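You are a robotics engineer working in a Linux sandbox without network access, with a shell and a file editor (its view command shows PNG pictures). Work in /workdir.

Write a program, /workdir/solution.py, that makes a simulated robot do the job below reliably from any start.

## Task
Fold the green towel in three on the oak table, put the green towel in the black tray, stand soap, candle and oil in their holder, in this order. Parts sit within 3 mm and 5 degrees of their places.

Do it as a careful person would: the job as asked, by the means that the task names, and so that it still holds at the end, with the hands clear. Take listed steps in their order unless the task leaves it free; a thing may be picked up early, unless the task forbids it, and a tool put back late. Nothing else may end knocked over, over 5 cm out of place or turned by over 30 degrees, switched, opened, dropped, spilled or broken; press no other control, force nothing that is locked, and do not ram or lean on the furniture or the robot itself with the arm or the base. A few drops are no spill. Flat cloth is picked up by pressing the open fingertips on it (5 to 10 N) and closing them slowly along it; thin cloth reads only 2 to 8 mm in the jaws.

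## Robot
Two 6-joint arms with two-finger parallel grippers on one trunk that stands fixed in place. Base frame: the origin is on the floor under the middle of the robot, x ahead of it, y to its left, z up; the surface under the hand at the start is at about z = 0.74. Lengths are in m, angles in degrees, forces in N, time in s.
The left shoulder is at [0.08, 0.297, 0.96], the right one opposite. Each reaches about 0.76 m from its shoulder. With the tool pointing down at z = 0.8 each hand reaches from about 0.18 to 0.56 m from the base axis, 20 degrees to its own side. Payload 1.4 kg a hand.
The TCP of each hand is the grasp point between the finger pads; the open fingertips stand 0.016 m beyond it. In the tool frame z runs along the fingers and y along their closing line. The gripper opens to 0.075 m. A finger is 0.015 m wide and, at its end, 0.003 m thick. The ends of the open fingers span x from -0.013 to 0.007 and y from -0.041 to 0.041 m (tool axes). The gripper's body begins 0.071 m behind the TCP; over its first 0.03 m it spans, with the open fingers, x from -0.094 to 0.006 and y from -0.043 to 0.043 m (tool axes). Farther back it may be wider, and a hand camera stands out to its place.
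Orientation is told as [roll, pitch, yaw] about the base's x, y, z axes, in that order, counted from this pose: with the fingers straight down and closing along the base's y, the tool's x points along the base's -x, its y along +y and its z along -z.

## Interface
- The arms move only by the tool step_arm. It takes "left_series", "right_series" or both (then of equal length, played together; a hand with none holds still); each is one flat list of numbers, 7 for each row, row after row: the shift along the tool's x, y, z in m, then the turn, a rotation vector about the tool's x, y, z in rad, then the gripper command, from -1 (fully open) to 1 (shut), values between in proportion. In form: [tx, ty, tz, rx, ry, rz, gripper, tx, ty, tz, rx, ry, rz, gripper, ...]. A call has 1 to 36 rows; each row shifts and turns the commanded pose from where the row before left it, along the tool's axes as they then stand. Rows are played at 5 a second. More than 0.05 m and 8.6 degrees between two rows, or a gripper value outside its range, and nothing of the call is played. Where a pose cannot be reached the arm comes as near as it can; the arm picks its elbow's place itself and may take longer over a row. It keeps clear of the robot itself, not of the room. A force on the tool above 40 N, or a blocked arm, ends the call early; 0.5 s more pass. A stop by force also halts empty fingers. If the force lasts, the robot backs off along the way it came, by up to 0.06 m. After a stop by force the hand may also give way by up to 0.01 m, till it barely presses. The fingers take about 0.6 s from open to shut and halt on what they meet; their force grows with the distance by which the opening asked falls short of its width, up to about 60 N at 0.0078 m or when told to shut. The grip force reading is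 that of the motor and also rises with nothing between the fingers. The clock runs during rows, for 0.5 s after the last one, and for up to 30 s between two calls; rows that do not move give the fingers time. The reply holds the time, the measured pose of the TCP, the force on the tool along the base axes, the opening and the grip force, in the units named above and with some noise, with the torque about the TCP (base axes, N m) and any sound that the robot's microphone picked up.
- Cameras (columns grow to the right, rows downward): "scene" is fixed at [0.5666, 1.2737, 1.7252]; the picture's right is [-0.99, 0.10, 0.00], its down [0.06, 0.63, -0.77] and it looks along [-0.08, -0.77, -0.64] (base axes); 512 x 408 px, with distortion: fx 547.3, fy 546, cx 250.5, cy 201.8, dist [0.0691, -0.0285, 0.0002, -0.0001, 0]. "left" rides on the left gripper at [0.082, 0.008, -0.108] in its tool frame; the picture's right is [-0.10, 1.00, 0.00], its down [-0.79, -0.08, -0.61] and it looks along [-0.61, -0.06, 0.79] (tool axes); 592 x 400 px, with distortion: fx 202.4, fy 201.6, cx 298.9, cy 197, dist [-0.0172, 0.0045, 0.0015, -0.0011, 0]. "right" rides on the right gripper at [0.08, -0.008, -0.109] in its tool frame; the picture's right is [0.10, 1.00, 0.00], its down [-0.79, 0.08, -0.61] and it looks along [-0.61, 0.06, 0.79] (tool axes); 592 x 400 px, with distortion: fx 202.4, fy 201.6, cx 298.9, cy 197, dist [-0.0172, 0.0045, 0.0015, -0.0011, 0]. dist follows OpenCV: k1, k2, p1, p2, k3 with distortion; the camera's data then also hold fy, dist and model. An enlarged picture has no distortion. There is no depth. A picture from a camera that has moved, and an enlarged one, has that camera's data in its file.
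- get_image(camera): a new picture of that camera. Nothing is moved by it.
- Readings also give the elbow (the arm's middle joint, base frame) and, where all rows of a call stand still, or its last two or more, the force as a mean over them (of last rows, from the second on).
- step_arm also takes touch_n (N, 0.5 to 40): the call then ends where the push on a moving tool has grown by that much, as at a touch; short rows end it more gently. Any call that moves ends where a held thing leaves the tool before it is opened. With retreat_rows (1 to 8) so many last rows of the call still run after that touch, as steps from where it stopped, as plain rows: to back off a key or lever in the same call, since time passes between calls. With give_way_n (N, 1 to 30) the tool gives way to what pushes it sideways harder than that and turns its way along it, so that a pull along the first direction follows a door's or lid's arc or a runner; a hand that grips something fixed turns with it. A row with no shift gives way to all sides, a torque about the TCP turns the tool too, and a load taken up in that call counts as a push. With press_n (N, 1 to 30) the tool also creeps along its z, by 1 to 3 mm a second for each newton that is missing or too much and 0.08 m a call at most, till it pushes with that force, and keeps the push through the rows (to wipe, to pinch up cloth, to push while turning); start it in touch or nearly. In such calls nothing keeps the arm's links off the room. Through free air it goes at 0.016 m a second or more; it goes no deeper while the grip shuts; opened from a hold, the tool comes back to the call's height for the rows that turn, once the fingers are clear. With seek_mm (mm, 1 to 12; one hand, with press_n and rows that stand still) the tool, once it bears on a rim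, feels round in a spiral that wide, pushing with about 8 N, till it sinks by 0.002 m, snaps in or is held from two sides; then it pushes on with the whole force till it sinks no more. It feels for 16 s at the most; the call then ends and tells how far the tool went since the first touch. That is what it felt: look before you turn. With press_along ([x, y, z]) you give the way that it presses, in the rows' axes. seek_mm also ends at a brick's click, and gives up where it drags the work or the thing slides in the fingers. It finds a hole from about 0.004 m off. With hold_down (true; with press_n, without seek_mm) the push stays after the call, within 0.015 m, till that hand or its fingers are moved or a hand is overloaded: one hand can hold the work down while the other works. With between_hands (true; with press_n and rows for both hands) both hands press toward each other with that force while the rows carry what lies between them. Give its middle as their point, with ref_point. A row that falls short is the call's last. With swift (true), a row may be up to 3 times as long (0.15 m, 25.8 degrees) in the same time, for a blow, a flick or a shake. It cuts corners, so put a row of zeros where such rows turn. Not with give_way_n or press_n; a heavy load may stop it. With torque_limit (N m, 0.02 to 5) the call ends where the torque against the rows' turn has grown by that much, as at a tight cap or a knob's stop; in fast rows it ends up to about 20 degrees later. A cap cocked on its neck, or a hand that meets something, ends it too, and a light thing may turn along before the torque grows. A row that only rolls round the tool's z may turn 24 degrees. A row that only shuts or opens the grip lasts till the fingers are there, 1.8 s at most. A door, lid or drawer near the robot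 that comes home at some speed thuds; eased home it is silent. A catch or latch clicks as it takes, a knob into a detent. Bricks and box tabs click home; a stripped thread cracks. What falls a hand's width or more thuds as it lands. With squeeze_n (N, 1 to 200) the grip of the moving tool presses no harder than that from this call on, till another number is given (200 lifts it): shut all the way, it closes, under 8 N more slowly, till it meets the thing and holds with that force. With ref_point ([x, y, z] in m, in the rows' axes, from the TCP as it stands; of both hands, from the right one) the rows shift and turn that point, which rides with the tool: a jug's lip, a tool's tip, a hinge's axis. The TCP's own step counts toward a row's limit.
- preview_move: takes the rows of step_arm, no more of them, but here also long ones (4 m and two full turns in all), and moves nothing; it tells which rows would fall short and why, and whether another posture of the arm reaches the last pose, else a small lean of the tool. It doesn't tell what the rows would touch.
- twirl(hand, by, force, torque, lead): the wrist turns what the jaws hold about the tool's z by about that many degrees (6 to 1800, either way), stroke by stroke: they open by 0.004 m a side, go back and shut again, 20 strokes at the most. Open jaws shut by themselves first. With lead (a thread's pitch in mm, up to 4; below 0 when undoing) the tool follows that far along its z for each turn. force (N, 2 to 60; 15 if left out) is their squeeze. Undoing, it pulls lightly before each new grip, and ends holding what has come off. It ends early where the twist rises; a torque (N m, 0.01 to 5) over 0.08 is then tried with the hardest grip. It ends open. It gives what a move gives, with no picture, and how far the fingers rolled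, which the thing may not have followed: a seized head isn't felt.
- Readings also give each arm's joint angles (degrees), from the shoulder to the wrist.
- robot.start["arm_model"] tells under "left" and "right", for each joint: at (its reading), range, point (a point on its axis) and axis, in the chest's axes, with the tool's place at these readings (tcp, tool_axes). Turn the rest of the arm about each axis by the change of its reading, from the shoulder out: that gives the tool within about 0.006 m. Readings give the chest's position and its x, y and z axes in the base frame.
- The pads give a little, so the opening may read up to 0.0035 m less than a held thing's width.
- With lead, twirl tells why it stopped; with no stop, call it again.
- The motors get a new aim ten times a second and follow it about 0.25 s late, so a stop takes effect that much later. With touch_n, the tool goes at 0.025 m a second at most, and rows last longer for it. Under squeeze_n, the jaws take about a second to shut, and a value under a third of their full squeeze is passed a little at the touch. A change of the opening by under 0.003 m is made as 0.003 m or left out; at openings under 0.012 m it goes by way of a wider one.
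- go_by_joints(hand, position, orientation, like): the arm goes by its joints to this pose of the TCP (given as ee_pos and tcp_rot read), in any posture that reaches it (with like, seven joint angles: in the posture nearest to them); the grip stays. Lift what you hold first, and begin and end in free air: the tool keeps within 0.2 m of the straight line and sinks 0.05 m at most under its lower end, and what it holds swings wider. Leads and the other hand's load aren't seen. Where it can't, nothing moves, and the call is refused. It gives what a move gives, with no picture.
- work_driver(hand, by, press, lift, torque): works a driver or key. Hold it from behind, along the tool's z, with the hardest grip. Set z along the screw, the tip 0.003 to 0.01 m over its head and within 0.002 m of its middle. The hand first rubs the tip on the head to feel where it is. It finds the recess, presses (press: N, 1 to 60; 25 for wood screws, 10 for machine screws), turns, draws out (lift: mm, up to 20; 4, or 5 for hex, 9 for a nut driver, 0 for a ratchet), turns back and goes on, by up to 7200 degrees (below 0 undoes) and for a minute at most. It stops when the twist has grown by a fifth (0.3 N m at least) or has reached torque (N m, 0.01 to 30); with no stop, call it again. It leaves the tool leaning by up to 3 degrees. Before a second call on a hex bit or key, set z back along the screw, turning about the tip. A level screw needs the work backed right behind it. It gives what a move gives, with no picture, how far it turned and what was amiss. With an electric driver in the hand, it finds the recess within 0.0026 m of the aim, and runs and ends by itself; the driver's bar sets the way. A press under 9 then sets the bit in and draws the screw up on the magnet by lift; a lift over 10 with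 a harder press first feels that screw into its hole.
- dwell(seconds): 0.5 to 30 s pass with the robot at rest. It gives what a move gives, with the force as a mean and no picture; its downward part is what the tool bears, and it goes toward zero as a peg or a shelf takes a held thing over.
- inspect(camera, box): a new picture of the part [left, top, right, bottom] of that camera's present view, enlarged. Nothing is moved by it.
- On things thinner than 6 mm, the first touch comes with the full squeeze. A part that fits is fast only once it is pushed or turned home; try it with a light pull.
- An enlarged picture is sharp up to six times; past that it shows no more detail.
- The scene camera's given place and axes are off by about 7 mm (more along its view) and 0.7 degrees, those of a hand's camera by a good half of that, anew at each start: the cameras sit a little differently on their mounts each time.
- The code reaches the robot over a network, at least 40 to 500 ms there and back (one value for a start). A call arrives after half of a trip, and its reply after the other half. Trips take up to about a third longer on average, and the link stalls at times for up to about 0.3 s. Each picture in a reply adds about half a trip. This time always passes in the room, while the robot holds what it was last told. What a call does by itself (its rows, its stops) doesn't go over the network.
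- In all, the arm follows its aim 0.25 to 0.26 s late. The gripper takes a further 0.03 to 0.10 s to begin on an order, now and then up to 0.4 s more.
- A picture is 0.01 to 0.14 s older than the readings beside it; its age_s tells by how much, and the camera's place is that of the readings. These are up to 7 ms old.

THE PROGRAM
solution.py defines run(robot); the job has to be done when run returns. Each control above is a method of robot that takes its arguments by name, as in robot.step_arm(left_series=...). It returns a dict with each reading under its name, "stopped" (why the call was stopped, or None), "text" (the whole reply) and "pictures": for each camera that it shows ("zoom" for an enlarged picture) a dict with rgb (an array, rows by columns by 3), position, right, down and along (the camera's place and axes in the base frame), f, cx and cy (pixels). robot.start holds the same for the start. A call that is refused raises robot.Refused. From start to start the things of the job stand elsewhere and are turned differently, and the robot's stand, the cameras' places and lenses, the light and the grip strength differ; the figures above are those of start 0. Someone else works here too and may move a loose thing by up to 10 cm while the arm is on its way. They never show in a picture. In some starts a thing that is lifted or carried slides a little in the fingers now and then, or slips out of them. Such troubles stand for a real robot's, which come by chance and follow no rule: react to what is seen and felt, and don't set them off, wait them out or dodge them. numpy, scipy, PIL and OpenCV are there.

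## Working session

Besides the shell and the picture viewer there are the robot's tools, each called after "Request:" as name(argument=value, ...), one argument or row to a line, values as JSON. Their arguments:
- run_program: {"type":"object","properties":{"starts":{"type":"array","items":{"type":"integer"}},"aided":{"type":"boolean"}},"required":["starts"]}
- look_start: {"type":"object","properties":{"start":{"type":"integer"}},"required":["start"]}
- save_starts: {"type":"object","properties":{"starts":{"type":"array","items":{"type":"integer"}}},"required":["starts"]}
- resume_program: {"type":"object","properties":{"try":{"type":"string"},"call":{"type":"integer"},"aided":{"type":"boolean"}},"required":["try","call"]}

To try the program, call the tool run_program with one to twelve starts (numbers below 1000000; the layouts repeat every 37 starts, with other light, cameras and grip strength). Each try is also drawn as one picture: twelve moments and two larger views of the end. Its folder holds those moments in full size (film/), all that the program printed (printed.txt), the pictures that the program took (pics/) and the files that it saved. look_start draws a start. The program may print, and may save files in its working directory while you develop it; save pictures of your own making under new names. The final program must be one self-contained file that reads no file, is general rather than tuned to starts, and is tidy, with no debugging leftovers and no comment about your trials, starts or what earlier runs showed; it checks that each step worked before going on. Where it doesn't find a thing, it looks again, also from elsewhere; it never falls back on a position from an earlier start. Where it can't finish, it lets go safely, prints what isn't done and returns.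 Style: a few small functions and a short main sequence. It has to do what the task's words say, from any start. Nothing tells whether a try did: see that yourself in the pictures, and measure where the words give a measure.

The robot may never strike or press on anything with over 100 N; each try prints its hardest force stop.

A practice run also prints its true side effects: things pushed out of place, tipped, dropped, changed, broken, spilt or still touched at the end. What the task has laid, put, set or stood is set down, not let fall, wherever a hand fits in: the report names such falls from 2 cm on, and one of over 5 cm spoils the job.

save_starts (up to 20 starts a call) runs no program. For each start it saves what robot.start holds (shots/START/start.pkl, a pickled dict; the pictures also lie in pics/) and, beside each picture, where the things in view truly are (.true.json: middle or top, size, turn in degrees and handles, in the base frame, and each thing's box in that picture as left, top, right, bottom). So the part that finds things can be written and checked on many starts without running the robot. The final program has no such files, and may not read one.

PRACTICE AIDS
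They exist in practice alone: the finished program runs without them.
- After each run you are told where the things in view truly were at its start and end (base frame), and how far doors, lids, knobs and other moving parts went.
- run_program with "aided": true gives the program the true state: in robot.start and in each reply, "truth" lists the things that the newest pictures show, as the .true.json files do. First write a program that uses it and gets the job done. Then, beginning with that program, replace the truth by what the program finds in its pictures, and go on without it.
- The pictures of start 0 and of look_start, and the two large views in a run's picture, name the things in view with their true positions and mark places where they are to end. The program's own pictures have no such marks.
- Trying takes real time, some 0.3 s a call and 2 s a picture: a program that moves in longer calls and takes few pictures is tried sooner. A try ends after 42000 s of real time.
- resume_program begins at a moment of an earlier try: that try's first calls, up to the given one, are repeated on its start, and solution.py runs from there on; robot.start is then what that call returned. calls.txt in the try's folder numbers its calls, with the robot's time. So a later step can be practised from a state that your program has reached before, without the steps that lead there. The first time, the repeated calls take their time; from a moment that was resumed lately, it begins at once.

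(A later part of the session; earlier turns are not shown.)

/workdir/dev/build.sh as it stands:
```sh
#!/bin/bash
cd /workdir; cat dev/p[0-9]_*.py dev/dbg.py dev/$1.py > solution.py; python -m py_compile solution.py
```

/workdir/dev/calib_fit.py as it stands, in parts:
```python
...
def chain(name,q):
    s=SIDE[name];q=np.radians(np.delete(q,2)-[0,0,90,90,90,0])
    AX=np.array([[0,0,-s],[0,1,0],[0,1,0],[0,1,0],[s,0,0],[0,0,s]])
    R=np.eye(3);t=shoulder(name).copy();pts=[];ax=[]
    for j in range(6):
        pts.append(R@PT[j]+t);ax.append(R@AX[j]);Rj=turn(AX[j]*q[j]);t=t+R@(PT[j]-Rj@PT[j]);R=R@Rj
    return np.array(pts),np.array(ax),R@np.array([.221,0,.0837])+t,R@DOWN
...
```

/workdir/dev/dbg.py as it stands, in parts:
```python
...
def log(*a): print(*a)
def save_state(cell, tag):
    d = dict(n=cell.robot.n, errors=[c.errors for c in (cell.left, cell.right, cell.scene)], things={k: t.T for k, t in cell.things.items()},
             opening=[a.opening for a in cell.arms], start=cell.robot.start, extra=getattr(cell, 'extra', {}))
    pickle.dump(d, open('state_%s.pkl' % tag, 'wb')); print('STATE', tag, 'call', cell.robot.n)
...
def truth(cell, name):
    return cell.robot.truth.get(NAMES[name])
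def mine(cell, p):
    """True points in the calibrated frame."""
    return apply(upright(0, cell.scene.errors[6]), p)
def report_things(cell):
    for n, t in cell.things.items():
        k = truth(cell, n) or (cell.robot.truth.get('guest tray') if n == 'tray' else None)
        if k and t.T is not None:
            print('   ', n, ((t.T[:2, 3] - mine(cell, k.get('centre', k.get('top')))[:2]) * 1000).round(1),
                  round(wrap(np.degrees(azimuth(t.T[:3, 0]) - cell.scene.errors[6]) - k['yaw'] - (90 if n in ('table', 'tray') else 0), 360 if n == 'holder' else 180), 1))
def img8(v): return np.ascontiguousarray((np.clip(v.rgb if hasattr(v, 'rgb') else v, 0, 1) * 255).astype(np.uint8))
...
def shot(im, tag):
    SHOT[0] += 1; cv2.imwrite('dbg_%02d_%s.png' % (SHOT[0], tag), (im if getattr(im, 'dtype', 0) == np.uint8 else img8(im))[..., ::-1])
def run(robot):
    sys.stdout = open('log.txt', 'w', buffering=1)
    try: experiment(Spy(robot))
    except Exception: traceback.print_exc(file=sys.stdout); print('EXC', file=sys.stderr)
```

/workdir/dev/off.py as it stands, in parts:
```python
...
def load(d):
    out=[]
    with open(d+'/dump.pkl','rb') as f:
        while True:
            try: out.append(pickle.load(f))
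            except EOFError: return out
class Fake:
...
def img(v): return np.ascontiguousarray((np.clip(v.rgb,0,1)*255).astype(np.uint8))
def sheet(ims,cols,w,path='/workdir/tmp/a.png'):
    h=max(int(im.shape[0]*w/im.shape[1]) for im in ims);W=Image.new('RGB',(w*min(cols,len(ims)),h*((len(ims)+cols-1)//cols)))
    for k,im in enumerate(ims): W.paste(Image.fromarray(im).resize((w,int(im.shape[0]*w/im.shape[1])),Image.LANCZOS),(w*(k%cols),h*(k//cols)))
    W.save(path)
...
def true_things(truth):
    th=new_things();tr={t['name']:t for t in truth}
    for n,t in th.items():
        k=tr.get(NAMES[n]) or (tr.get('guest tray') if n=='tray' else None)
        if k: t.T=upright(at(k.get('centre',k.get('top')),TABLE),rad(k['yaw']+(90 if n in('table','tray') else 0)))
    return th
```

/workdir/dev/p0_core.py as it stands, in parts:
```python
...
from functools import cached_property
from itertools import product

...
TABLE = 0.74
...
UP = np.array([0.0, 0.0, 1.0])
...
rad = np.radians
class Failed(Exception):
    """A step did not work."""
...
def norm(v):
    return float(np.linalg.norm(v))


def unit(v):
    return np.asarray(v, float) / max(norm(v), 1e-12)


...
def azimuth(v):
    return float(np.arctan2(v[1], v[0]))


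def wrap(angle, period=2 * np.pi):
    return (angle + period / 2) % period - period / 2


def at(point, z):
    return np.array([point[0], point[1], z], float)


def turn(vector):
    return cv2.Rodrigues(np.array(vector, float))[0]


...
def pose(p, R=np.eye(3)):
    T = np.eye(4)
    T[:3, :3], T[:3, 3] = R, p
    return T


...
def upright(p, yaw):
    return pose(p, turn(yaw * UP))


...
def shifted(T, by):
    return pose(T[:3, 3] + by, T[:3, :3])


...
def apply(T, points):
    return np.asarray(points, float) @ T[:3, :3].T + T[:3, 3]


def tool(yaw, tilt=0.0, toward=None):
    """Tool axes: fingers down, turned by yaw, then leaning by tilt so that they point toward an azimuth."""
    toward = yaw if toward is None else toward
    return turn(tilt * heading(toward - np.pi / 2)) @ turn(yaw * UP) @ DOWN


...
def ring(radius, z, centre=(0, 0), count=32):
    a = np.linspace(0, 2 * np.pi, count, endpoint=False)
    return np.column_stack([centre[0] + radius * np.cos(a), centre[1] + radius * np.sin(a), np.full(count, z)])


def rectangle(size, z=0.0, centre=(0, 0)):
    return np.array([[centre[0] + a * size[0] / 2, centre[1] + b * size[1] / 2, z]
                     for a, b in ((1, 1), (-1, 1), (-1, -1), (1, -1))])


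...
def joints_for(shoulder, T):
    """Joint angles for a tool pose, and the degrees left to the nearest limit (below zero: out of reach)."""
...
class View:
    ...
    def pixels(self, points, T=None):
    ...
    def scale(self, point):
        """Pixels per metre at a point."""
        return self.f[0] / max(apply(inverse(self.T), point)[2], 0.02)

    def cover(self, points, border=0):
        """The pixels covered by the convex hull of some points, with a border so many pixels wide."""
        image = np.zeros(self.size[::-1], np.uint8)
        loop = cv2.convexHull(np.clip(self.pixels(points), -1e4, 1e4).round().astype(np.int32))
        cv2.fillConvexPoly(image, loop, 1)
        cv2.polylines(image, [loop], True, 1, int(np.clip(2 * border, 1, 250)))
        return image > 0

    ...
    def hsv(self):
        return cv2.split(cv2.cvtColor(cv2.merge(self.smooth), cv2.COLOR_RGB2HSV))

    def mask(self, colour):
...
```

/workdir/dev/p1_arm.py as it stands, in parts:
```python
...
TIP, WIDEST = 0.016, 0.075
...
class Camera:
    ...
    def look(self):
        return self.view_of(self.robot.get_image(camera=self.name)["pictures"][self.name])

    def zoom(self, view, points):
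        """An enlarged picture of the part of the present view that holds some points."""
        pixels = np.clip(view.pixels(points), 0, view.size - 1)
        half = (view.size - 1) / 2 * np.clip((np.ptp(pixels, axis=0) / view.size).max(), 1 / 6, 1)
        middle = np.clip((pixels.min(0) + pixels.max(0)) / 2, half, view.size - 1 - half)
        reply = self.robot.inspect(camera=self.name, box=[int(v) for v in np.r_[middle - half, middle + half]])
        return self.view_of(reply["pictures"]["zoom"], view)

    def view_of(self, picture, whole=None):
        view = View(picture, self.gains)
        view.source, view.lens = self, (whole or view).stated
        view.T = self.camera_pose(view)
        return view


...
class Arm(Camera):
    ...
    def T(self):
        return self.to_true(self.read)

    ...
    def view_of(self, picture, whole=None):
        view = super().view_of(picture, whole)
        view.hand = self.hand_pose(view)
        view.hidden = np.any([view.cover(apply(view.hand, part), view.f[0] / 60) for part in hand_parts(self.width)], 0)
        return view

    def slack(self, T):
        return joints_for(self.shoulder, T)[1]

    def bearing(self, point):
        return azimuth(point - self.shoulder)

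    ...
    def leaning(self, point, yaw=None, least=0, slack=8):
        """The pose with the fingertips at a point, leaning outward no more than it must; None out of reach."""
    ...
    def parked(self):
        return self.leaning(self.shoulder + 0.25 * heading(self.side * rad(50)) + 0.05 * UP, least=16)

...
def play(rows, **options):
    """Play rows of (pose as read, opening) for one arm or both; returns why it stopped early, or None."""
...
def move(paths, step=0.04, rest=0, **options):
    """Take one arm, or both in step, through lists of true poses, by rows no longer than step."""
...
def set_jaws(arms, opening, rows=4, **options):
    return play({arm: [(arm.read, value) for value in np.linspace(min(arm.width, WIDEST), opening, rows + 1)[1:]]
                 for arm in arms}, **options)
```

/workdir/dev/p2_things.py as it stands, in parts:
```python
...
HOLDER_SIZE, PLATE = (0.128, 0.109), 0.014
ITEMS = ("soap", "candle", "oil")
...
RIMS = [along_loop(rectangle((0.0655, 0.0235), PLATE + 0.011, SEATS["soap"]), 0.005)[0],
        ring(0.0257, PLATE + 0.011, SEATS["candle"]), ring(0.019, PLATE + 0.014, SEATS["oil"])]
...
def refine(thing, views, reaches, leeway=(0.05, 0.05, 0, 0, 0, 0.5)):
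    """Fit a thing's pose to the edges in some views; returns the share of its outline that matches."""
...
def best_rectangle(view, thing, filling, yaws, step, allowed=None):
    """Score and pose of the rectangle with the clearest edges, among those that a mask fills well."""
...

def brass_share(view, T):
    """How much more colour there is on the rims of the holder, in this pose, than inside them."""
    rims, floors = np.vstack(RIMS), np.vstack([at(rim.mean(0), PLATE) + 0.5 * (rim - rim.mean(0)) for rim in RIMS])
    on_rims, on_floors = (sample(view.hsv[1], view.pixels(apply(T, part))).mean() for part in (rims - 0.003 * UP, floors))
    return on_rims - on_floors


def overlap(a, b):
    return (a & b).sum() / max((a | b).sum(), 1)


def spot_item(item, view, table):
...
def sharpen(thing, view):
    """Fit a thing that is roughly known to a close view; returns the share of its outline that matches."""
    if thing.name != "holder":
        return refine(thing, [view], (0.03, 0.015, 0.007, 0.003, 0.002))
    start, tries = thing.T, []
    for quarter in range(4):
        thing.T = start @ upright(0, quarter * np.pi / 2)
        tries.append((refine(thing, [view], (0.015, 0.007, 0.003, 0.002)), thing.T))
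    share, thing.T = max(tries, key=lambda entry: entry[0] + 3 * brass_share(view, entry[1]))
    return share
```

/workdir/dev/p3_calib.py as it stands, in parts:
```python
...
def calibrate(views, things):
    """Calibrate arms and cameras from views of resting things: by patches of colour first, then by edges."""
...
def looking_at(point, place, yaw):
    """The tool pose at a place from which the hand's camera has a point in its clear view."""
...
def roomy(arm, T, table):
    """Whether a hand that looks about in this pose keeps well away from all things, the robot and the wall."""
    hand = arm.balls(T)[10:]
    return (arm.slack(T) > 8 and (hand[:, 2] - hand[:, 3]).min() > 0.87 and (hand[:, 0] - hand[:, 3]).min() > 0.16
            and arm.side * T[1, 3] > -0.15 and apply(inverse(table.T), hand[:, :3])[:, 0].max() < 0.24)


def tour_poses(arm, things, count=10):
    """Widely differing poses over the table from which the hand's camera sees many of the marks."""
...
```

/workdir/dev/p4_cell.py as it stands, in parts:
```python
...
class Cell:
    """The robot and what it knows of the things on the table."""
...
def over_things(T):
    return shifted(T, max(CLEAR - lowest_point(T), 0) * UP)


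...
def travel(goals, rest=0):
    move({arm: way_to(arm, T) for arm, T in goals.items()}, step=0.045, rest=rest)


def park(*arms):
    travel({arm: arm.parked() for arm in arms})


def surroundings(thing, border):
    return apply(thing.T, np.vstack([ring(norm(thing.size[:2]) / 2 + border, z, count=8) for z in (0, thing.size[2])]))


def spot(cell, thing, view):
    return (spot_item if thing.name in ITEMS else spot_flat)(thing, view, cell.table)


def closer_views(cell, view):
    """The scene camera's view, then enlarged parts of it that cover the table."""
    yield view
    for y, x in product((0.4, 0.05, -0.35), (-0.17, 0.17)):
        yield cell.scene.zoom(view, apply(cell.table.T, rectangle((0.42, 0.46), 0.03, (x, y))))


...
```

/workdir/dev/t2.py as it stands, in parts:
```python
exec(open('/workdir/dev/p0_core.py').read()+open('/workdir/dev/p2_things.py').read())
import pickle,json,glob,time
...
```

Request:
run_program(
  starts=[0,2,8,14,20,24,29,31],
  aided=true,
)

```text
start 0: the program ran to its end; ended at 73 s after 49 calls; force stops 0; side effects: none; picture: runs/012_start0/film.png
truly, at the start (base frame, m): green towel middle [0.533, 0.028, 0.769], its own corners [[0.424, 0.092, 0.748], [0.53, 0.086, 0.743], [0.664, -0.047, 0.743], [0.528, 0.089, 0.75]], 19% lying open; oak table top [0.585, -0.03, 0.74], turned 90.0 degrees; guest tray top [0.512, -0.304, 0.745], turned -101.0 degrees; stone holder middle [0.608, 0.337, 0.755], turned -162.0 degrees; guest soap middle [0.3, 0.351, 0.77], turned -65.0 degrees; votive candle middle [0.37, 0.362, 0.767], turned -71.0 degrees; bath oil middle [0.349, 0.174, 0.782], turned -77.0 degrees; black tray middle [0.512, -0.304, 0.751], turned -101.0 degrees
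truly, at the end (base frame, m): green towel middle [0.533, 0.028, 0.769], its own corners [[0.424, 0.092, 0.748], [0.53, 0.086, 0.743], [0.664, -0.047, 0.743], [0.528, 0.089, 0.75]], 19% lying open; guest tray top [0.512, -0.304, 0.745], turned -101.0 degrees; stone holder middle [0.608, 0.337, 0.755], turned -162.0 degrees; guest soap middle [0.3, 0.351, 0.77], turned -65.0 degrees; votive candle middle [0.37, 0.362, 0.767], turned -71.0 degrees; bath oil middle [0.349, 0.174, 0.782], turned -77.0 degrees; black tray middle [0.512, -0.304, 0.751], turned -101.0 degrees

start 2: the program ran to its end; ended at 10 s after 12 calls; force stops 0; side effects: none; picture: runs/012_start2/film.png
truly, at the start (base frame, m): green towel middle [0.449, -0.256, 0.768], its own corners [[0.366, -0.158, 0.749], [0.45, -0.19, 0.743], [0.549, -0.366, 0.745], [0.5, -0.192, 0.743]], 20% lying open; oak table top [0.485, -0.23, 0.74], turned 90.0 degrees; guest tray top [0.483, -0.527, 0.745], turned -81.0 degrees; stone holder middle [0.495, 0.221, 0.755], turned 19.0 degrees; guest soap middle [0.361, 0.308, 0.77], turned 167.0 degrees; votive candle middle [0.221, 0.019, 0.767], turned 157.0 degrees; bath oil middle [0.31, 0.051, 0.782], turned 117.0 degrees
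truly, at the end (base frame, m): green towel middle [0.449, -0.256, 0.768], its own corners [[0.366, -0.158, 0.749], [0.45, -0.19, 0.743], [0.549, -0.366, 0.745], [0.5, -0.192, 0.743]], 20% lying open; oak table top [0.485, -0.23, 0.74], turned 90.0 degrees; guest tray top [0.483, -0.527, 0.745], turned -81.0 degrees; stone holder middle [0.495, 0.221, 0.755], turned 19.0 degrees; guest soap middle [0.361, 0.308, 0.77], turned 167.0 degrees; votive candle middle [0.221, 0.019, 0.767], turned 157.0 degrees; bath oil middle [0.31, 0.051, 0.782], turned 117.0 degrees; black pebble middle [0.31, 0.631, 0.748], turned -93.0 degrees; red pebble middle [0.395, 0.638, 0.749], turned -95.0 degrees; black tray middle [0.483, -0.527, 0.751], turned -81.0 degrees; candle cup middle [0.48, 0.63, 0.746], turned 90.0 degrees; candle cup middle [0.48, 0.71, 0.746], turned 90.0 degrees
EXC

start 8: the program ran to its end; ended at 10 s after 11 calls; force stops 0; side effects: none; picture: runs/012_start8/film.png
truly, at the start (base frame, m): green towel middle [0.514, -0.101, 0.768], its own corners [[0.476, 0.019, 0.748], [0.55, -0.053, 0.743], [0.563, -0.238, 0.743], [0.589, -0.06, 0.743]], 19% lying open; oak table top [0.534, -0.152, 0.74], turned 45.0 degrees; guest tray top [0.209, -0.346, 0.745], turned -117.0 degrees; stone holder middle [0.771, 0.251, 0.755], turned 135.0 degrees; guest soap middle [0.642, 0.251, 0.77], turned 148.0 degrees; votive candle middle [0.506, 0.114, 0.767], turned -49.0 degrees; bath oil middle [0.453, 0.194, 0.782], turned 94.0 degrees; black tray middle [0.209, -0.346, 0.751], turned -117.0 degrees
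truly, at the end (base frame, m): green towel middle [0.514, -0.101, 0.768], its own corners [[0.476, 0.019, 0.748], [0.55, -0.053, 0.743], [0.563, -0.238, 0.743], [0.589, -0.06, 0.743]], 19% lying open; oak table top [0.534, -0.152, 0.74], turned 45.0 degrees; guest tray top [0.209, -0.346, 0.745], turned -117.0 degrees; stone holder middle [0.771, 0.251, 0.755], turned 135.0 degrees; guest soap middle [0.642, 0.251, 0.77], turned 148.0 degrees; votive candle middle [0.506, 0.114, 0.767], turned -49.0 degrees; bath oil middle [0.453, 0.194, 0.782], turned 94.0 degrees; black tray middle [0.209, -0.346, 0.751], turned -117.0 degrees
EXC

start 14: the program ran to its end; ended at 8 s after 11 calls; force stops 0; side effects: none; picture: runs/012_start14/film.png
truly, at the start (base frame, m): green towel middle [0.451, -0.462, 0.771], its own corners [[0.401, -0.348, 0.745], [0.481, -0.419, 0.743], [0.513, -0.597, 0.743], [0.479, -0.404, 0.752]], 17% lying open; oak table top [0.535, -0.38, 0.74], turned 90.0 degrees; guest tray top [0.488, -0.755, 0.745], turned -101.0 degrees; stone holder middle [0.401, 0.046, 0.755], turned 89.0 degrees; guest soap middle [0.356, -0.156, 0.77], turned -73.0 degrees; votive candle middle [0.472, -0.171, 0.767], turned -62.0 degrees; bath oil middle [0.218, -0.051, 0.782], turned 90.0 degrees
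truly, at the end (base frame, m): green towel middle [0.451, -0.462, 0.771], its own corners [[0.401, -0.348, 0.745], [0.481, -0.419, 0.743], [0.513, -0.597, 0.743], [0.479, -0.404, 0.752]], 17% lying open; oak table top [0.535, -0.38, 0.74], turned 90.0 degrees; guest tray top [0.488, -0.755, 0.745], turned -101.0 degrees; stone holder middle [0.401, 0.046, 0.755], turned 89.0 degrees; guest soap middle [0.356, -0.156, 0.77], turned -73.0 degrees; votive candle middle [0.472, -0.171, 0.767], turned -62.0 degrees; bath oil middle [0.218, -0.051, 0.782], turned 90.0 degrees; black pebble middle [0.36, 0.481, 0.748], turned -93.0 degrees; red pebble middle [0.445, 0.488, 0.749], turned -95.0 degrees; candle cup middle [0.53, 0.48, 0.746], turned 90.0 degrees; candle cup middle [0.53, 0.56, 0.746], turned 90.0 degrees; yellow pebble middle [0.53, 0.656, 0.748], turned -88.0 degrees
EXC

start 20: the program ran to its end; ended at 89 s after 50 calls; force stops 0; side effects: none; picture: runs/012_start20/film.png
truly, at the start (base frame, m): green towel middle [0.535, -0.011, 0.767], its own corners [[0.423, 0.062, 0.757], [0.543, 0.038, 0.743], [0.638, -0.114, 0.743], [0.548, 0.044, 0.743]], 20% lying open; oak table top [0.585, -0.03, 0.74], turned 90.0 degrees; guest tray top [0.482, -0.352, 0.745], turned -103.0 degrees; stone holder middle [0.59, 0.181, 0.755], turned 109.0 degrees; guest soap middle [0.285, 0.407, 0.77], turned -149.0 degrees; votive candle middle [0.361, 0.151, 0.767], turned 83.0 degrees; bath oil middle [0.451, 0.228, 0.782], turned -89.0 degrees; black tray middle [0.482, -0.352, 0.751], turned -103.0 degrees
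truly, at the end (base frame, m): green towel middle [0.535, -0.011, 0.767], its own corners [[0.423, 0.062, 0.757], [0.543, 0.038, 0.743], [0.638, -0.114, 0.743], [0.548, 0.044, 0.743]], 20% lying open; oak table top [0.585, -0.03, 0.74], turned 90.0 degrees; guest tray top [0.482, -0.352, 0.745], turned -103.0 degrees; stone holder middle [0.59, 0.181, 0.755], turned 109.0 degrees; guest soap middle [0.285, 0.407, 0.77], turned -149.0 degrees; votive candle middle [0.361, 0.151, 0.767], turned 83.0 degrees; bath oil middle [0.451, 0.228, 0.782], turned -89.0 degrees; black tray middle [0.482, -0.352, 0.751], turned -103.0 degrees

start 24: the program ran to its end; ended at 66 s after 50 calls; force stops 0; side effects: none; picture: runs/012_start24/film.png
truly, at the start (base frame, m): green towel middle [0.46, 0.047, 0.766], its own corners [[0.345, 0.109, 0.748], [0.44, 0.112, 0.743], [0.586, -0.03, 0.743], [0.456, 0.113, 0.747]], 20% lying open; oak table top [0.485, 0.07, 0.74], turned 90.0 degrees; guest tray top [0.352, -0.344, 0.745], turned -95.0 degrees; stone holder middle [0.45, 0.545, 0.755], turned 66.0 degrees; guest soap middle [0.367, 0.377, 0.77], turned -162.0 degrees; votive candle middle [0.289, 0.521, 0.767], turned 123.0 degrees; bath oil middle [0.2, 0.476, 0.782], turned 176.0 degrees; black tray middle [0.352, -0.344, 0.751], turned -95.0 degrees
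truly, at the end (base frame, m): green towel middle [0.46, 0.047, 0.766], its own corners [[0.345, 0.109, 0.748], [0.44, 0.112, 0.743], [0.586, -0.03, 0.743], [0.456, 0.113, 0.747]], 20% lying open; guest tray top [0.352, -0.344, 0.745], turned -95.0 degrees; stone holder middle [0.45, 0.545, 0.755], turned 66.0 degrees; guest soap middle [0.367, 0.377, 0.77], turned -162.0 degrees; votive candle middle [0.289, 0.521, 0.767], turned 123.0 degrees; bath oil middle [0.2, 0.476, 0.782], turned 176.0 degrees; black tray middle [0.352, -0.344, 0.751], turned -95.0 degrees

start 29: the program ran to its end; ended at 69 s after 49 calls; force stops 0; side effects: none; picture: runs/012_start29/film.png
truly, at the start (base frame, m): green towel middle [0.433, 0.174, 0.769], its own corners [[0.34, 0.258, 0.748], [0.43, 0.236, 0.743], [0.551, 0.085, 0.743], [0.46, 0.244, 0.743]], 18% lying open; oak table top [0.485, 0.17, 0.74], turned 90.0 degrees; guest tray top [0.375, -0.187, 0.745], turned -68.0 degrees; stone holder middle [0.33, 0.415, 0.755], turned -9.0 degrees; guest soap middle [0.407, 0.639, 0.77], turned -24.0 degrees; votive candle middle [0.483, 0.529, 0.767], turned 58.0 degrees; bath oil middle [0.52, 0.645, 0.782], turned 152.0 degrees; black tray middle [0.375, -0.187, 0.751], turned -68.0 degrees
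truly, at the end (base frame, m): green towel middle [0.433, 0.174, 0.769], its own corners [[0.34, 0.258, 0.748], [0.43, 0.236, 0.743], [0.551, 0.085, 0.743], [0.46, 0.244, 0.743]], 18% lying open; oak table top [0.485, 0.17, 0.74], turned 90.0 degrees; guest tray top [0.375, -0.187, 0.745], turned -68.0 degrees; stone holder middle [0.33, 0.415, 0.755], turned -9.0 degrees; guest soap middle [0.407, 0.639, 0.77], turned -24.0 degrees; votive candle middle [0.483, 0.529, 0.767], turned 58.0 degrees; bath oil middle [0.52, 0.645, 0.782], turned 152.0 degrees; black tray middle [0.375, -0.187, 0.751], turned -68.0 degrees

start 31: the program ran to its end; ended at 80 s after 52 calls; force stops 0; side effects: none; picture: runs/012_start31/film.png
truly, at the start (base frame, m): green towel middle [0.412, 0.005, 0.77], its own corners [[0.304, 0.079, 0.746], [0.402, 0.066, 0.743], [0.545, -0.078, 0.743], [0.411, 0.067, 0.743]], 18% lying open; oak table top [0.485, -0.03, 0.74], turned 90.0 degrees; guest tray top [0.471, -0.303, 0.745], turned -93.0 degrees; stone holder middle [0.513, 0.393, 0.755], turned 87.0 degrees; guest soap middle [0.358, 0.105, 0.77], turned 63.0 degrees; votive candle middle [0.489, 0.193, 0.767], turned -101.0 degrees; bath oil middle [0.393, 0.398, 0.782], turned -76.0 degrees; black tray middle [0.471, -0.303, 0.751], turned -93.0 degrees
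truly, at the end (base frame, m): green towel middle [0.412, 0.005, 0.77], its own corners [[0.304, 0.079, 0.746], [0.402, 0.066, 0.743], [0.545, -0.078, 0.743], [0.411, 0.067, 0.743]], 18% lying open; oak table top [0.485, -0.03, 0.74], turned 90.0 degrees; guest tray top [0.471, -0.303, 0.745], turned -93.0 degrees; stone holder middle [0.513, 0.393, 0.755], turned 87.0 degrees; guest soap middle [0.358, 0.105, 0.77], turned 63.0 degrees; votive candle middle [0.489, 0.193, 0.767], turned -101.0 degrees; bath oil middle [0.393, 0.398, 0.782], turned -76.0 degrees; black tray middle [0.471, -0.303, 0.751], turned -93.0 degrees
```

```bash
cd /workdir && for s in 0 20 24 29 31; do echo == $s; grep -v '^  #' runs/012_start$s/log.txt | tail -10; tail -12 runs/012_start$s/log.txt | grep '#' | tail -1 | cut -c1-60; done; for s in 2 8 14; do tail -1 runs/012_start$s/log.txt; done; python - <<'E'
exec(open('/workdir/dev/off.py').read())
ims=[]
for s in (2,8,14):
    fs=sorted(glob.glob(f'/workdir/runs/012_start{s}/pics/*.png'))
    ims+=[np.asarray(Image.open(f).convert('RGB')) for f in [fs[3]]+fs[-4:]]
sheet(ims,5,380)
E
```

```text
== 0
0.19062493741512299
    table [ 9.5 52.2] -0.2
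    tray [0.8 1.1] 0.0
    holder [0.7 2.4] 1.9
    soap [2.1 1.7] 0.1
    candle [1.9 1.3] 75.3
    oil [13.2 42.5] -82.9
   [-0.9  0.7 -0.3 -2.  -0.  -1.1  0.1  0.2 -0.1  0.1] [-8.2 -2.2 -0.7] [-0.1 -0.2  0.1] [-1.  -0.7 -1. ] [-0.1 -1.3 -0.1]
   [-1.   0.6  0.1  1.  -0.4  0.5 -0.  -0.1  0.1  0. ] [ 7.  -3.8 -4.5] [-0.2  0.3  0.1] [ 0.9  0.9 -0.7] [-0.2 -0.6 -0.1]
STATE cal call 49
  #49 t=73/83 R13 [ 0.219 -0.489  1.026] w75.1 F[ 2 -1  1]  
== 20
0.6160840392112732
    table [  3.9 -10.2] -0.0
    tray [-2.1 -0.1] -0.1
    holder [-2.  -1.1] -0.6
    soap [-0.1 -1.8] 0.9
    candle [-0.7 -0.5] -82.0
    oil [-0.  -6.2] -25.4
   [-0.8  0.5 -0.4 -1.3 -0.9  1.4  0.1 -0.1  0.  -0.2] [-2.3  3.6  3.9] [-0.1 -0.  -0.1] [-0.8  0.7 -1.5] [ 0.3 -1.  -0.1]
   [-0.8  0.5 -0.1  1.8 -1.5 -1.3 -0.   0.1 -0.3 -0.1] [ 5.4 -0.1  4. ] [ 0.4 -0.3 -0.1] [ 0.8 -0.3 -0.8] [-0.4 -0.8 -0.1]
STATE cal call 50
  #50 t=89/70 R17 [ 0.221 -0.488  1.025] w75.1 F[ 2 -1  1]  
== 24
0.6058204174041748
    table [1.  6.6] 0.1
    tray [-6.5 -5. ] 0.7
    holder [-7.6 -3.1] 179.6
    soap [-6.7 -3.7] 0.6
    candle [-6.9 -3.3] 56.2
    oil [-7.  -3.5] -55.5
   [ 0.5  0.1  0.1  1.8 -0.7  0.6 -0.1  0.1  0.5  0.1] [-2.3  0.8  5.1] [-0.2 -0.4  0.1] [ 0.5 -1.5 -1.2] [-0.1 -0.3  0. ]
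   [ 0.4  0.5 -1.4  1.3 -0.6  3.4 -0.1  0.3 -0.2  0.3] [ 0.4 -4.8 -0.9] [-0.1  0.1 -0.1] [-0.4  1.8 -1.7] [-0.2 -0.7  0. ]
STATE cal call 50
  #50 t=66/78 R19 [ 0.218 -0.485  1.024] w75.0 F[-1  0 -2]  
== 29
0.6653586030006409
    table [ 7.3 10.6] 0.1
    tray [-0.3  1.9] 0.5
    holder [-0.2  1.6] -0.2
    soap [-0.6  0.9] -0.8
    candle [-0.6  1.5] -60.0
    oil [-2.1  2.4] 78.3
   [-0.5  0.9 -0.3 -0.9  1.7  0.4 -0.3  0.  -0.3 -0.2] [-8.  -3.6  6.7] [-0.1  0.3  0. ] [-0.3 -3.1  0.3] [-0.4 -0.7 -0. ]
   [-0.1  0.1 -0.5  1.  -1.6  3.8  0.  -0.   0.1  0.2] [ 3.1  2.3 -4.7] [ 0.2  0.4 -0.1] [ 0.3  3.3 -2.2] [ 0.  -0.5 -0. ]
STATE cal call 49
  #49 t=69/57 R23 [ 0.217 -0.488  1.027] w75.0 F[ 2 -3  2]  
== 31
0.6338348388671875
    table [ 5.2 -7.6] 0.3
    tray [-0.6  1.8] 0.5
    holder [-2.5  1.8] -0.2
    soap [-2.4  1.2] -0.1
    candle [-2.7  1.7] -71.8
    oil [-2.5 -1.4] -86.2
   [ 0.1 -0.   0.  -0.  -0.4 -2.1  0.2  0.2  0.1  0.2] [-5.5 -0.8  3.1] [-0.5 -0.2  0. ] [-0.1 -0.1  0. ] [ 0.  -0.8  0. ]
   [-0.2  1.1 -0.4  0.9  0.  -1.5 -0.3 -0.2 -0.1  0.4] [-0.3  1.2 -7.7] [-0.1 -0.   0.1] [-0.1  0.3 -1.7] [ 0.1 -0.8 -0. ]
STATE cal call 52
  #52 t=80/92 R19 [ 0.219 -0.488  1.027] w75.0 F[ 0  0 -2]  
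<run_path>.Failed: the soap is not to be seen
<run_path>.Failed: the tray is not to be seen
<run_path>.Failed: the tray is not to be seen
```

View /workdir/tmp/a.png

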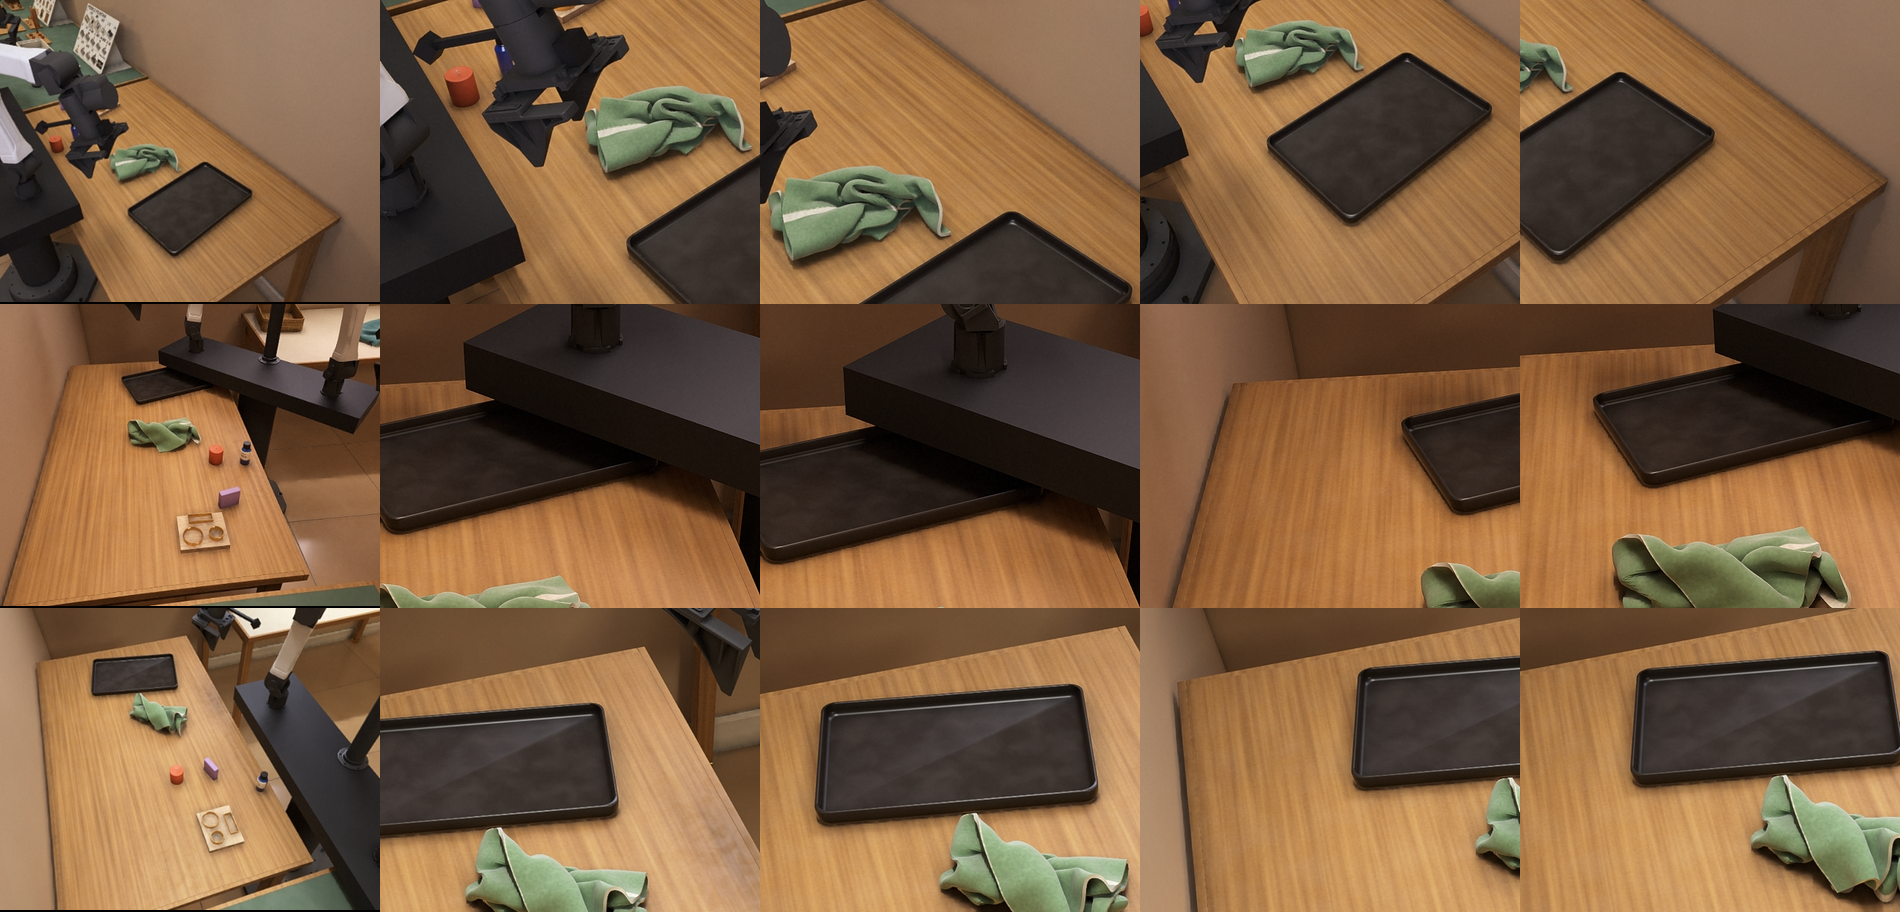

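```bash
cd /workdir && python - <<'E'
s=open('/workdir/dev/p2_things.py').read()
i=s.index('def brass_share');j=s.index('def overlap')
s=s[:i]+'''def brass_share(view, T):
    """How well the strongly coloured parts of the holder's plate agree with its rims in this pose."""
    walls = np.zeros(view.size[::-1], np.uint8)
    for rim, share in product(RIMS, np.linspace(0, 1, 8)):
        loop = view.pixels(apply(T, rim - share * (rim[0, 2] - PLATE) * UP))
        cv2.polylines(walls, [loop.round().astype(np.int32)], True, 1, max(1, round(0.002 * view.scale(T[:3, 3]))))
    plate = view.cover(apply(T, rectangle(np.array(HOLDER_SIZE) - 0.01, PLATE))) & ~view.hidden
    return float(np.nan_to_num(np.corrcoef(walls[plate], view.hsv[1][plate])[0, 1])) if walls[plate].any() else 0.0


'''+s[j:]
s=s.replace("entry[0] + 3 * brass_share","0.3 * entry[0] + brass_share")
s=s.replace('''    if thing.name != "holder":
        return refine(thing, [view], (0.03, 0.015, 0.007, 0.003, 0.002))
''','''    if thing.name == "tray":
        return refine(thing, [view], (0.04, 0.02, 0.012))
    if thing.name in ITEMS:
        return refine(thing, [view], (0.03, 0.015, 0.007, 0.003))
''').replace("(0.015, 0.007, 0.003, 0.002)), thing.T","(0.015, 0.007, 0.004)), thing.T")
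open('/workdir/dev/p2_things.py','w').write(s)
s=open('/workdir/dev/p1_arm.py').read()
s=s.replace("self.side * rad(50)","self.side * rad(100)")
open('/workdir/dev/p1_arm.py','w').write(s)
E
cat >> dev/off.py <<'E'
def picture(f):
    p=json.load(open(f[:-4]+'.json'));p['rgb']=np.asarray(Image.open(f).convert('RGB'));return p
def fake_cell(st): return Cell(Fake(pickle.load(open(f'/workdir/shots/{st}/start.pkl','rb'))))
E
cat > dev/t10.py <<'E'
exec(open('/workdir/dev/off.py').read())
ims=[]
for st in (0,20,24,29,31):
    c=fake_cell(st);tr=true_things(json.load(open(f'/workdir/shots/{st}/pics/000_scene.true.json'))['things'])
    fs=sorted(glob.glob(f'/workdir/runs/012_start{st}/pics/*.png'));v=c.scene.view_of(picture(fs[3]));z=c.scene.view_of(picture(fs[5]),v)
    c.table.T=tr['table'].T;h=c.holder;spot(c,h,v);q=sharpen(h,z)
    print(st,round(q,2),np.degrees(wrap(azimuth(h.T[:3,0])-azimuth(tr['holder'].T[:3,0]))).round(),[round(brass_share(z,h.T@upright(0,k*np.pi/2)),2) for k in range(4)])
    ims.append(img(z))
sheet(ims,5,300)
E
python dev/t10.py
```

```text
0 0.97 -1.0 [0.84, -0.05, 0.04, 0.07]
20 0.94 -0.0 [0.86, 0.04, -0.13, -0.07]
24 1.0 -1.0 [0.14, -0.04, -0.06, -0.05]
29 0.93 -0.0 [0.75, 0.02, 0.05, 0.05]
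31 0.51 91.0 [-0.01, -0.03, -0.01, -0.02]
```

View /workdir/tmp/a.png

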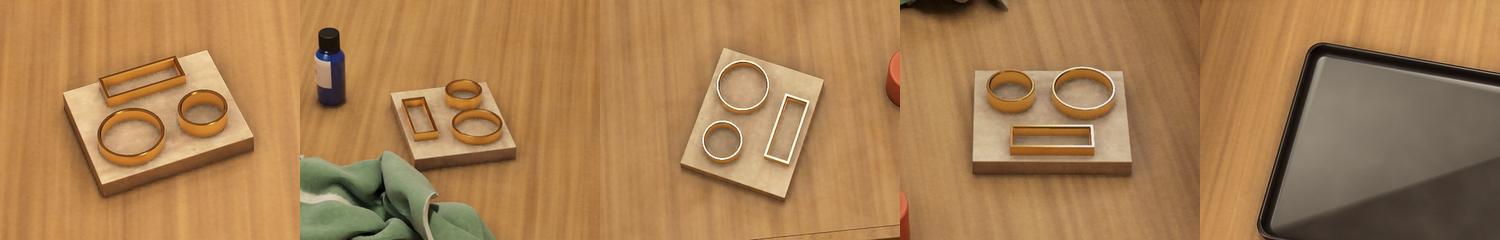

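```bash
cd /workdir && python - <<'E'
s=open('/workdir/dev/p2_things.py').read()
s=s.replace('''    return float(np.nan_to_num(np.corrcoef(walls[plate], view.hsv[1][plate])[0, 1])) if walls[plate].any() else 0.0
''','''    if not walls[plate].any():
        return 0.0
    colour = view.hsv[1][plate]
    return float(np.nan_to_num(np.corrcoef(walls[plate], np.abs(colour - np.median(colour)))[0, 1]))
''').replace("How well the strongly coloured parts of the holder's plate agree with its rims in this pose.","How well the parts of the holder that differ from its stone agree with its rims in this pose.")
open('/workdir/dev/p2_things.py','w').write(s)
s=open('/workdir/dev/p4_cell.py').read()
i=s.index('def closer_views(')
s=s[:i]+'''def scene_views(cell, view):
    """The scene camera's view and enlarged parts of it that cover the table, each with the whole view."""
    yield view, view
    for y, x in product((0.4, 0.05, -0.35), (-0.17, 0.17)):
        yield cell.scene.zoom(view, apply(cell.table.T, rectangle((0.42, 0.46), 0.03, (x, y)))), view


def hand_views(cell):
    """Views of the table from the hands' cameras, one arm at a time; the other has to be parked."""
    for arm in cell.arms:
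        for y, x in product((0.3, 0.0, -0.3), (-0.15, 0.15)):
            target = apply(cell.table.T, [x, y * arm.side, 0])
            place = np.clip(at(target, 1.0) * [1, arm.side, 1], [0.3, -0.1, 0], [0.45, 0.5, 2]) * [1, arm.side, 1]
            T = looking_at(target, place, arm.bearing(place))
            if roomy(arm, T, cell.table):
                travel({arm: T}, rest=1)
                yield (arm.look(),) * 2
        park(arm)


def find(cell, thing, views):
    """Look for a thing in one view after another; returns a close view of it."""
    for part, whole in views:
        if spot(cell, thing, part):
            close = whole.source.zoom(whole, surroundings(thing, 0.04))
            if sharpen(thing, close) > 0.45:
                return close
    raise Failed(f"the {thing.name} is not to be seen")


def survey(cell, names=("tray", "holder") + ITEMS):
    """Find the table and the named things, with the arms out of the way; returns the views that show them."""
    park(*cell.arms)
    views = [cell.scene.look()]
    cell.table.T = best_rectangle(views[0], cell.table, views[0].mask("wood") * 0.5, rad(np.arange(-60, 61, 2)), 0.012)[1]
    refine(cell.table, views, (0.03, 0.015, 0.008))
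    for name in names:
        views.append(find(cell, cell.things[name], chain(scene_views(cell, views[0]), hand_views(cell))))
        if views[-1].source is not cell.scene:
            park(*cell.arms)
    return views


def get_bearings(cell):
    """Find all things, and calibrate the arms and cameras on them while none of them moves."""
    marks = [cell.things[name] for name in ("tray", "holder", "soap", "candle")]
    for _ in range(3):
        views = survey(cell)
        for arm in cell.arms:
            for T in tour_poses(arm, cell.things):
                travel({arm: T}, rest=1)
                views.append(arm.look())
            park(arm)
        misfit = calibrate(views, cell.things)
        before = [mark.middle for mark in marks]
        survey(cell)
        log("misfit", misfit, [round(1000 * norm(mark.middle - place)) for mark, place in zip(marks, before)])
        if misfit < 0.7 and all(norm(mark.middle - place) < 0.012 for mark, place in zip(marks, before)):
            return
        for camera in (*cell.arms, cell.scene):
            camera.errors = 0 * camera.errors
    raise Failed("the cameras could not be calibrated")
'''
s=s.replace('''def park(*arms):
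    travel({arm: arm.parked() for arm in arms})
''','''def park(*arms):
    goals = {arm: arm.parked() for arm in arms if norm(arm.T[:3, 3] - arm.parked()[:3, 3]) > 0.03}
    if goals:
        travel(goals)
''')
open('/workdir/dev/p4_cell.py','w').write(s)
s=open('/workdir/dev/p0_core.py').read()
s=s.replace("from itertools import product","from itertools import chain, product")
open('/workdir/dev/p0_core.py','w').write(s)
E
python dev/t10.py; python dev/t9.py | grep -v "\[('oil', False)\]"; ls runs/*start0* -d; cat runs/009_start0/calls.txt | head -5
```

```text
0 0.97 -1.0 [0.83, -0.02, 0.04, 0.09]
20 0.94 -0.0 [0.81, 0.07, -0.14, -0.01]
24 1.0 -1.0 [0.81, -0.04, -0.03, -0.03]
29 0.93 -0.0 [0.82, -0.0, 0.04, 0.04]
31 0.51 1.0 [0.05, -0.1, 0.03, -0.08]
2 [('holder', np.False_), ('oil', True)] 1.6
18 [('soap', True), ('oil', False)] 1.4
20 [('soap', True), ('oil', False)] 1.5
31 [('holder', np.True_), ('oil', False)] 1.5
runs/004_start0
runs/005_start0
runs/006_start0
runs/007_start0
runs/008_start0
runs/009_start0
runs/010_start0
runs/011_start0
runs/012_start0
1 2.4 s step_arm
2 4.6 s step_arm
3 6.2 s step_arm
4 6.3 s get_image
5 20.4 s step_arm
```

```bash
cd /workdir && cat > dev/p5_towel.py <<'E'


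# ---------------------------------------------------------------- handling cloth

LENGTH, WIDTH = 0.5, 0.3
PAD = np.array([-0.003, 0.0, TIP])


def yaw_of(T):
    """How far a tool is turned about its own axis, counted as if it pointed straight down."""
    axis = np.cross(T[:3, 2], -UP)
    return azimuth(-turn(unit(axis) * np.arccos(np.clip(-T[2, 2], -1, 1))) @ T[:3, 0])


def carry(routes, yaws=None, step=0.035, rest=0):
    """Lead the fingertips of one hand, or of both in step, through lists of points; the hands lean as they must."""
    paths = {}
    for arm, route in routes.items():
        route = [arm.tip] + list(route)
        points = np.vstack([np.linspace(a, b, 7)[1:] for a, b in zip(route, route[1:])])
        start = wrap(yaw_of(arm.T) - arm.bearing(arm.tip))
        end = start if yaws is None else wrap(yaws[arm] - arm.bearing(points[-1]))
        turns = np.interp(np.arange(len(points)), [-1, min(11, len(points) - 1)], [start, end])
        paths[arm] = [arm.leaning(point, arm.bearing(point) + np.clip(twist, -1.85, 1.85)) for point, twist in zip(points, turns)]
        if any(T is None for T in paths[arm]):
            raise Failed(f"the {arm.name} hand cannot reach along its way")
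    move(paths, step=step, rest=rest)


def pinch_pose(arm, point, yaw, leeway=0):
    """A pose with both fingertips level on a point, turned about as asked; None if there is none in reach."""
    choices = []
    for twist, flip, tilt in product(range(-leeway, leeway + 1, 15), (0, np.pi), range(-36, 37, 4)):
        T = pose(point, tool(yaw + flip + rad(twist), rad(tilt))) @ pose(-PAD)
        if arm.slack(T) > 8:
            choices.append((abs(tilt) + abs(twist) / 4 + abs(joints_for(arm.shoulder, T)[0][5]), T))
    return min(choices, key=lambda entry: entry[0])[1] if choices else None


def pinch(arms_poses, opening=0.045, force=7):
    """Press the open fingertips on the cloth and close them slowly along it."""
    for arm in arms_poses:
        arm.opening = opening
    travel({arm: shifted(T, 0.03 * UP) for arm, T in arms_poses.items()})
    move({arm: [shifted(T, 0.008 * UP)] for arm, T in arms_poses.items()}, step=0.012, rest=1)
    openings = [opening] * 6 + list(np.linspace(opening, 0, 10)[1:]) + [0, 0]
    for arm in arms_poses:
        play({arm: [(arm.read @ pose([0.0006 * (i % 2 == 0), 0, 0]), value) for i, value in enumerate(openings)]}, press_n=force)
        arm.opening = 0
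E
cat > dev/x2.py <<'E'
def corners(cell, tag=None, c=None, size=0.36):
    v = cell.scene.look()
    t = truth(cell, 'towel'); k = mine(cell, np.array(t['own_corners']))
    print('TOWEL', tag, k.round(3).tolist(), t['lies_open'], t['top_z'])
    if tag:
        m = mine(cell, t['centre']) if c is None else c
        z = cell.scene.zoom(v, [m + d for d in ring(size, 0, count=8) * 0.8] + [m + [0, 0, 0.1]]); im = img8(z)
        for i, p in enumerate(z.pixels(k)): cv2.putText(im, str(i), tuple(np.clip(p, -999, 999).astype(int)), 0, 0.5, (255, 0, 0), 1)
        cv2.putText(im, tag, (5, 400), 0, 0.6, (255, 255, 255), 1); shot(im, tag)
    return k
def handshot(arm, tag):
    im = img8(arm.look())[:300, 100:490].copy(); cv2.putText(im, tag, (5, 290), 0, 0.6, (255, 255, 255), 1); shot(im, tag)
def let_go(*arms):
    set_jaws(arms, 0.04)
    move({a: [over_things(a.T)] for a in arms})
def tip_pinch(arm, tip, inward, inset=0.018, tag='', yaw=None):
    d = unit(at(inward, 0))
    T = pinch_pose(arm, at(tip, TABLE + 0.004) + inset * d, azimuth(d) if yaw is None else yaw, 90 if yaw is None else 15)
    pinch({arm: T}); handshot(arm, tag)
def site_of(cell):
    y0 = cell.tray.points[:, 1].max(); y1 = min(t.points[:, 1].min() for n, t in cell.things.items() if n not in ('table', 'tray'))
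    print('corridor', y0, y1)
    return np.clip(0, y0 + 0.17, max(y1 - 0.18, y0 + 0.15)) if y1 - y0 > 0.33 else y1 - 0.18
def diagonal(cell):
    L, R = cell.arms; ys = site_of(cell)
    k = corners(cell, 'heap'); m = mine(cell, truth(cell, 'towel')['centre'])
    tip_pinch(R, k[0], m - k[0], tag='pinch c0')
    carry({R: [R.tip + 0.06 * UP, at(m, 1.0), at(m, 1.2), [0.42, ys, 1.36]]}, rest=2)
    carry({R: [[0.42, ys + 0.08, 1.34], [0.42, ys - 0.03, 1.25], [0.42, ys - 0.15, 1.15], [0.42, ys - 0.27, 1.1]]})
    k = corners(cell, 'trail', np.array([0.42, ys, 0.85]))
    tip_pinch(L, k[2], R.tip - k[2], tag='pinch c2')
    carry({L: [L.tip + 0.05 * UP, [0.33, ys + 0.08, 0.95], [0.3, ys + 0.13, 1.07]], R: [R.tip, [0.36, ys - 0.33, 1.08], [0.3, ys - 0.41, 1.07]]}, rest=2)
    corners(cell, 'stretch', np.array([0.35, ys - 0.1, 0.9]))
    carry({L: [[0.33, ys + 0.13, 1.0], [0.45, ys + 0.13, 0.87], [0.58, ys + 0.13, 0.80]], R: [[0.33, ys - 0.41, 1.0], [0.45, ys - 0.41, 0.87], [0.58, ys - 0.41, 0.80]]}, step=0.025)
    let_go(R); park(R)
    k = corners(cell, 'laid', np.array([0.45, ys - 0.1, 0.75]))
    save_state(cell, 'laid')
    return k
def first_fold(cell, k):
    L, R = cell.arms; ys = site_of(cell)
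    d = unit(unit(k[2] - k[3]) + unit(k[0] - k[3]))
    tip_pinch(R, k[3], d, tag='pinch c3')
    w = 0.125
    carry({L: [L.tip + 0.05 * UP, [0.42, ys + w, 1.0], [0.3, ys + w, 1.28]], R: [R.tip + 0.05 * UP, [0.36, ys - w, 1.0], [0.3, ys - w, 1.28]]}, rest=3)
    corners(cell, 'hang', np.array([0.33, ys, 1.0]))
    way = [(0.27, 1.25), (0.33, 1.16), (0.45, 1.03), (0.56, 0.92)]
    carry({a: [[x, ys + a.side * w, z] for x, z in way] for a in cell.arms}, step=0.025)
    corners(cell, 'lay', np.array([0.42, ys, 0.8]))
    way = [(0.6, 0.89), (0.53, 0.86), (0.47, 0.80), (0.44, 0.765)]
    carry({a: [[x, ys + a.side * w, z] for x, z in way] for a in cell.arms}, step=0.02)
    let_go(L, R); park(L, R)
    k = corners(cell, 'fold1', np.array([0.42, ys, 0.74]), 0.3)
    save_state(cell, 'fold1')
def experiment(robot):
    cell = Cell(robot)
    get_bearings(cell); report_things(cell); save_state(cell, 'cal')
    first_fold(cell, diagonal(cell))
E
cat > dev/show.py <<'E'
import sys,glob,os,fnmatch
from PIL import Image, ImageDraw
# usage: show.py run[,run] 'pattern[,pattern]' w [cols] -> tmp/a.png ; one row per start
runs=sys.argv[1].split(',');pats=sys.argv[2].split(',');w=int(sys.argv[3]);cols=int(sys.argv[4]) if len(sys.argv)>4 else 99
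rows=[]
for r in runs:
    for d in sorted(glob.glob('/workdir/runs/%s*'%(r.zfill(3) if r.isdigit() else r))):
        fs=[f for f in sorted(glob.glob(d+'/dbg_*.png')) if any(fnmatch.fnmatch(os.path.basename(f)[4:-4].split('_',1)[1],p) for p in pats)]
        rows+=[fs[i:i+cols] for i in range(0,len(fs),cols)]
h=int(w*0.8);W=Image.new('RGB',(w*max(map(len,rows)),h*len(rows)))
for j,fs in enumerate(rows):
  for k,f in enumerate(fs):
    im=Image.open(f).convert('RGB');s=min(w/im.width,h/im.height);im=im.resize((int(im.width*s),int(im.height*s)),Image.LANCZOS);ImageDraw.Draw(im).text((3,3),f.split('/')[3].replace('start','s')+' '+os.path.basename(f)[4:-4],fill=(255,255,0));W.paste(im,(w*k,h*j))
W.save('/workdir/tmp/a.png');print(W.size)
E
dev/build.sh x2
```

```text
(no output)
```

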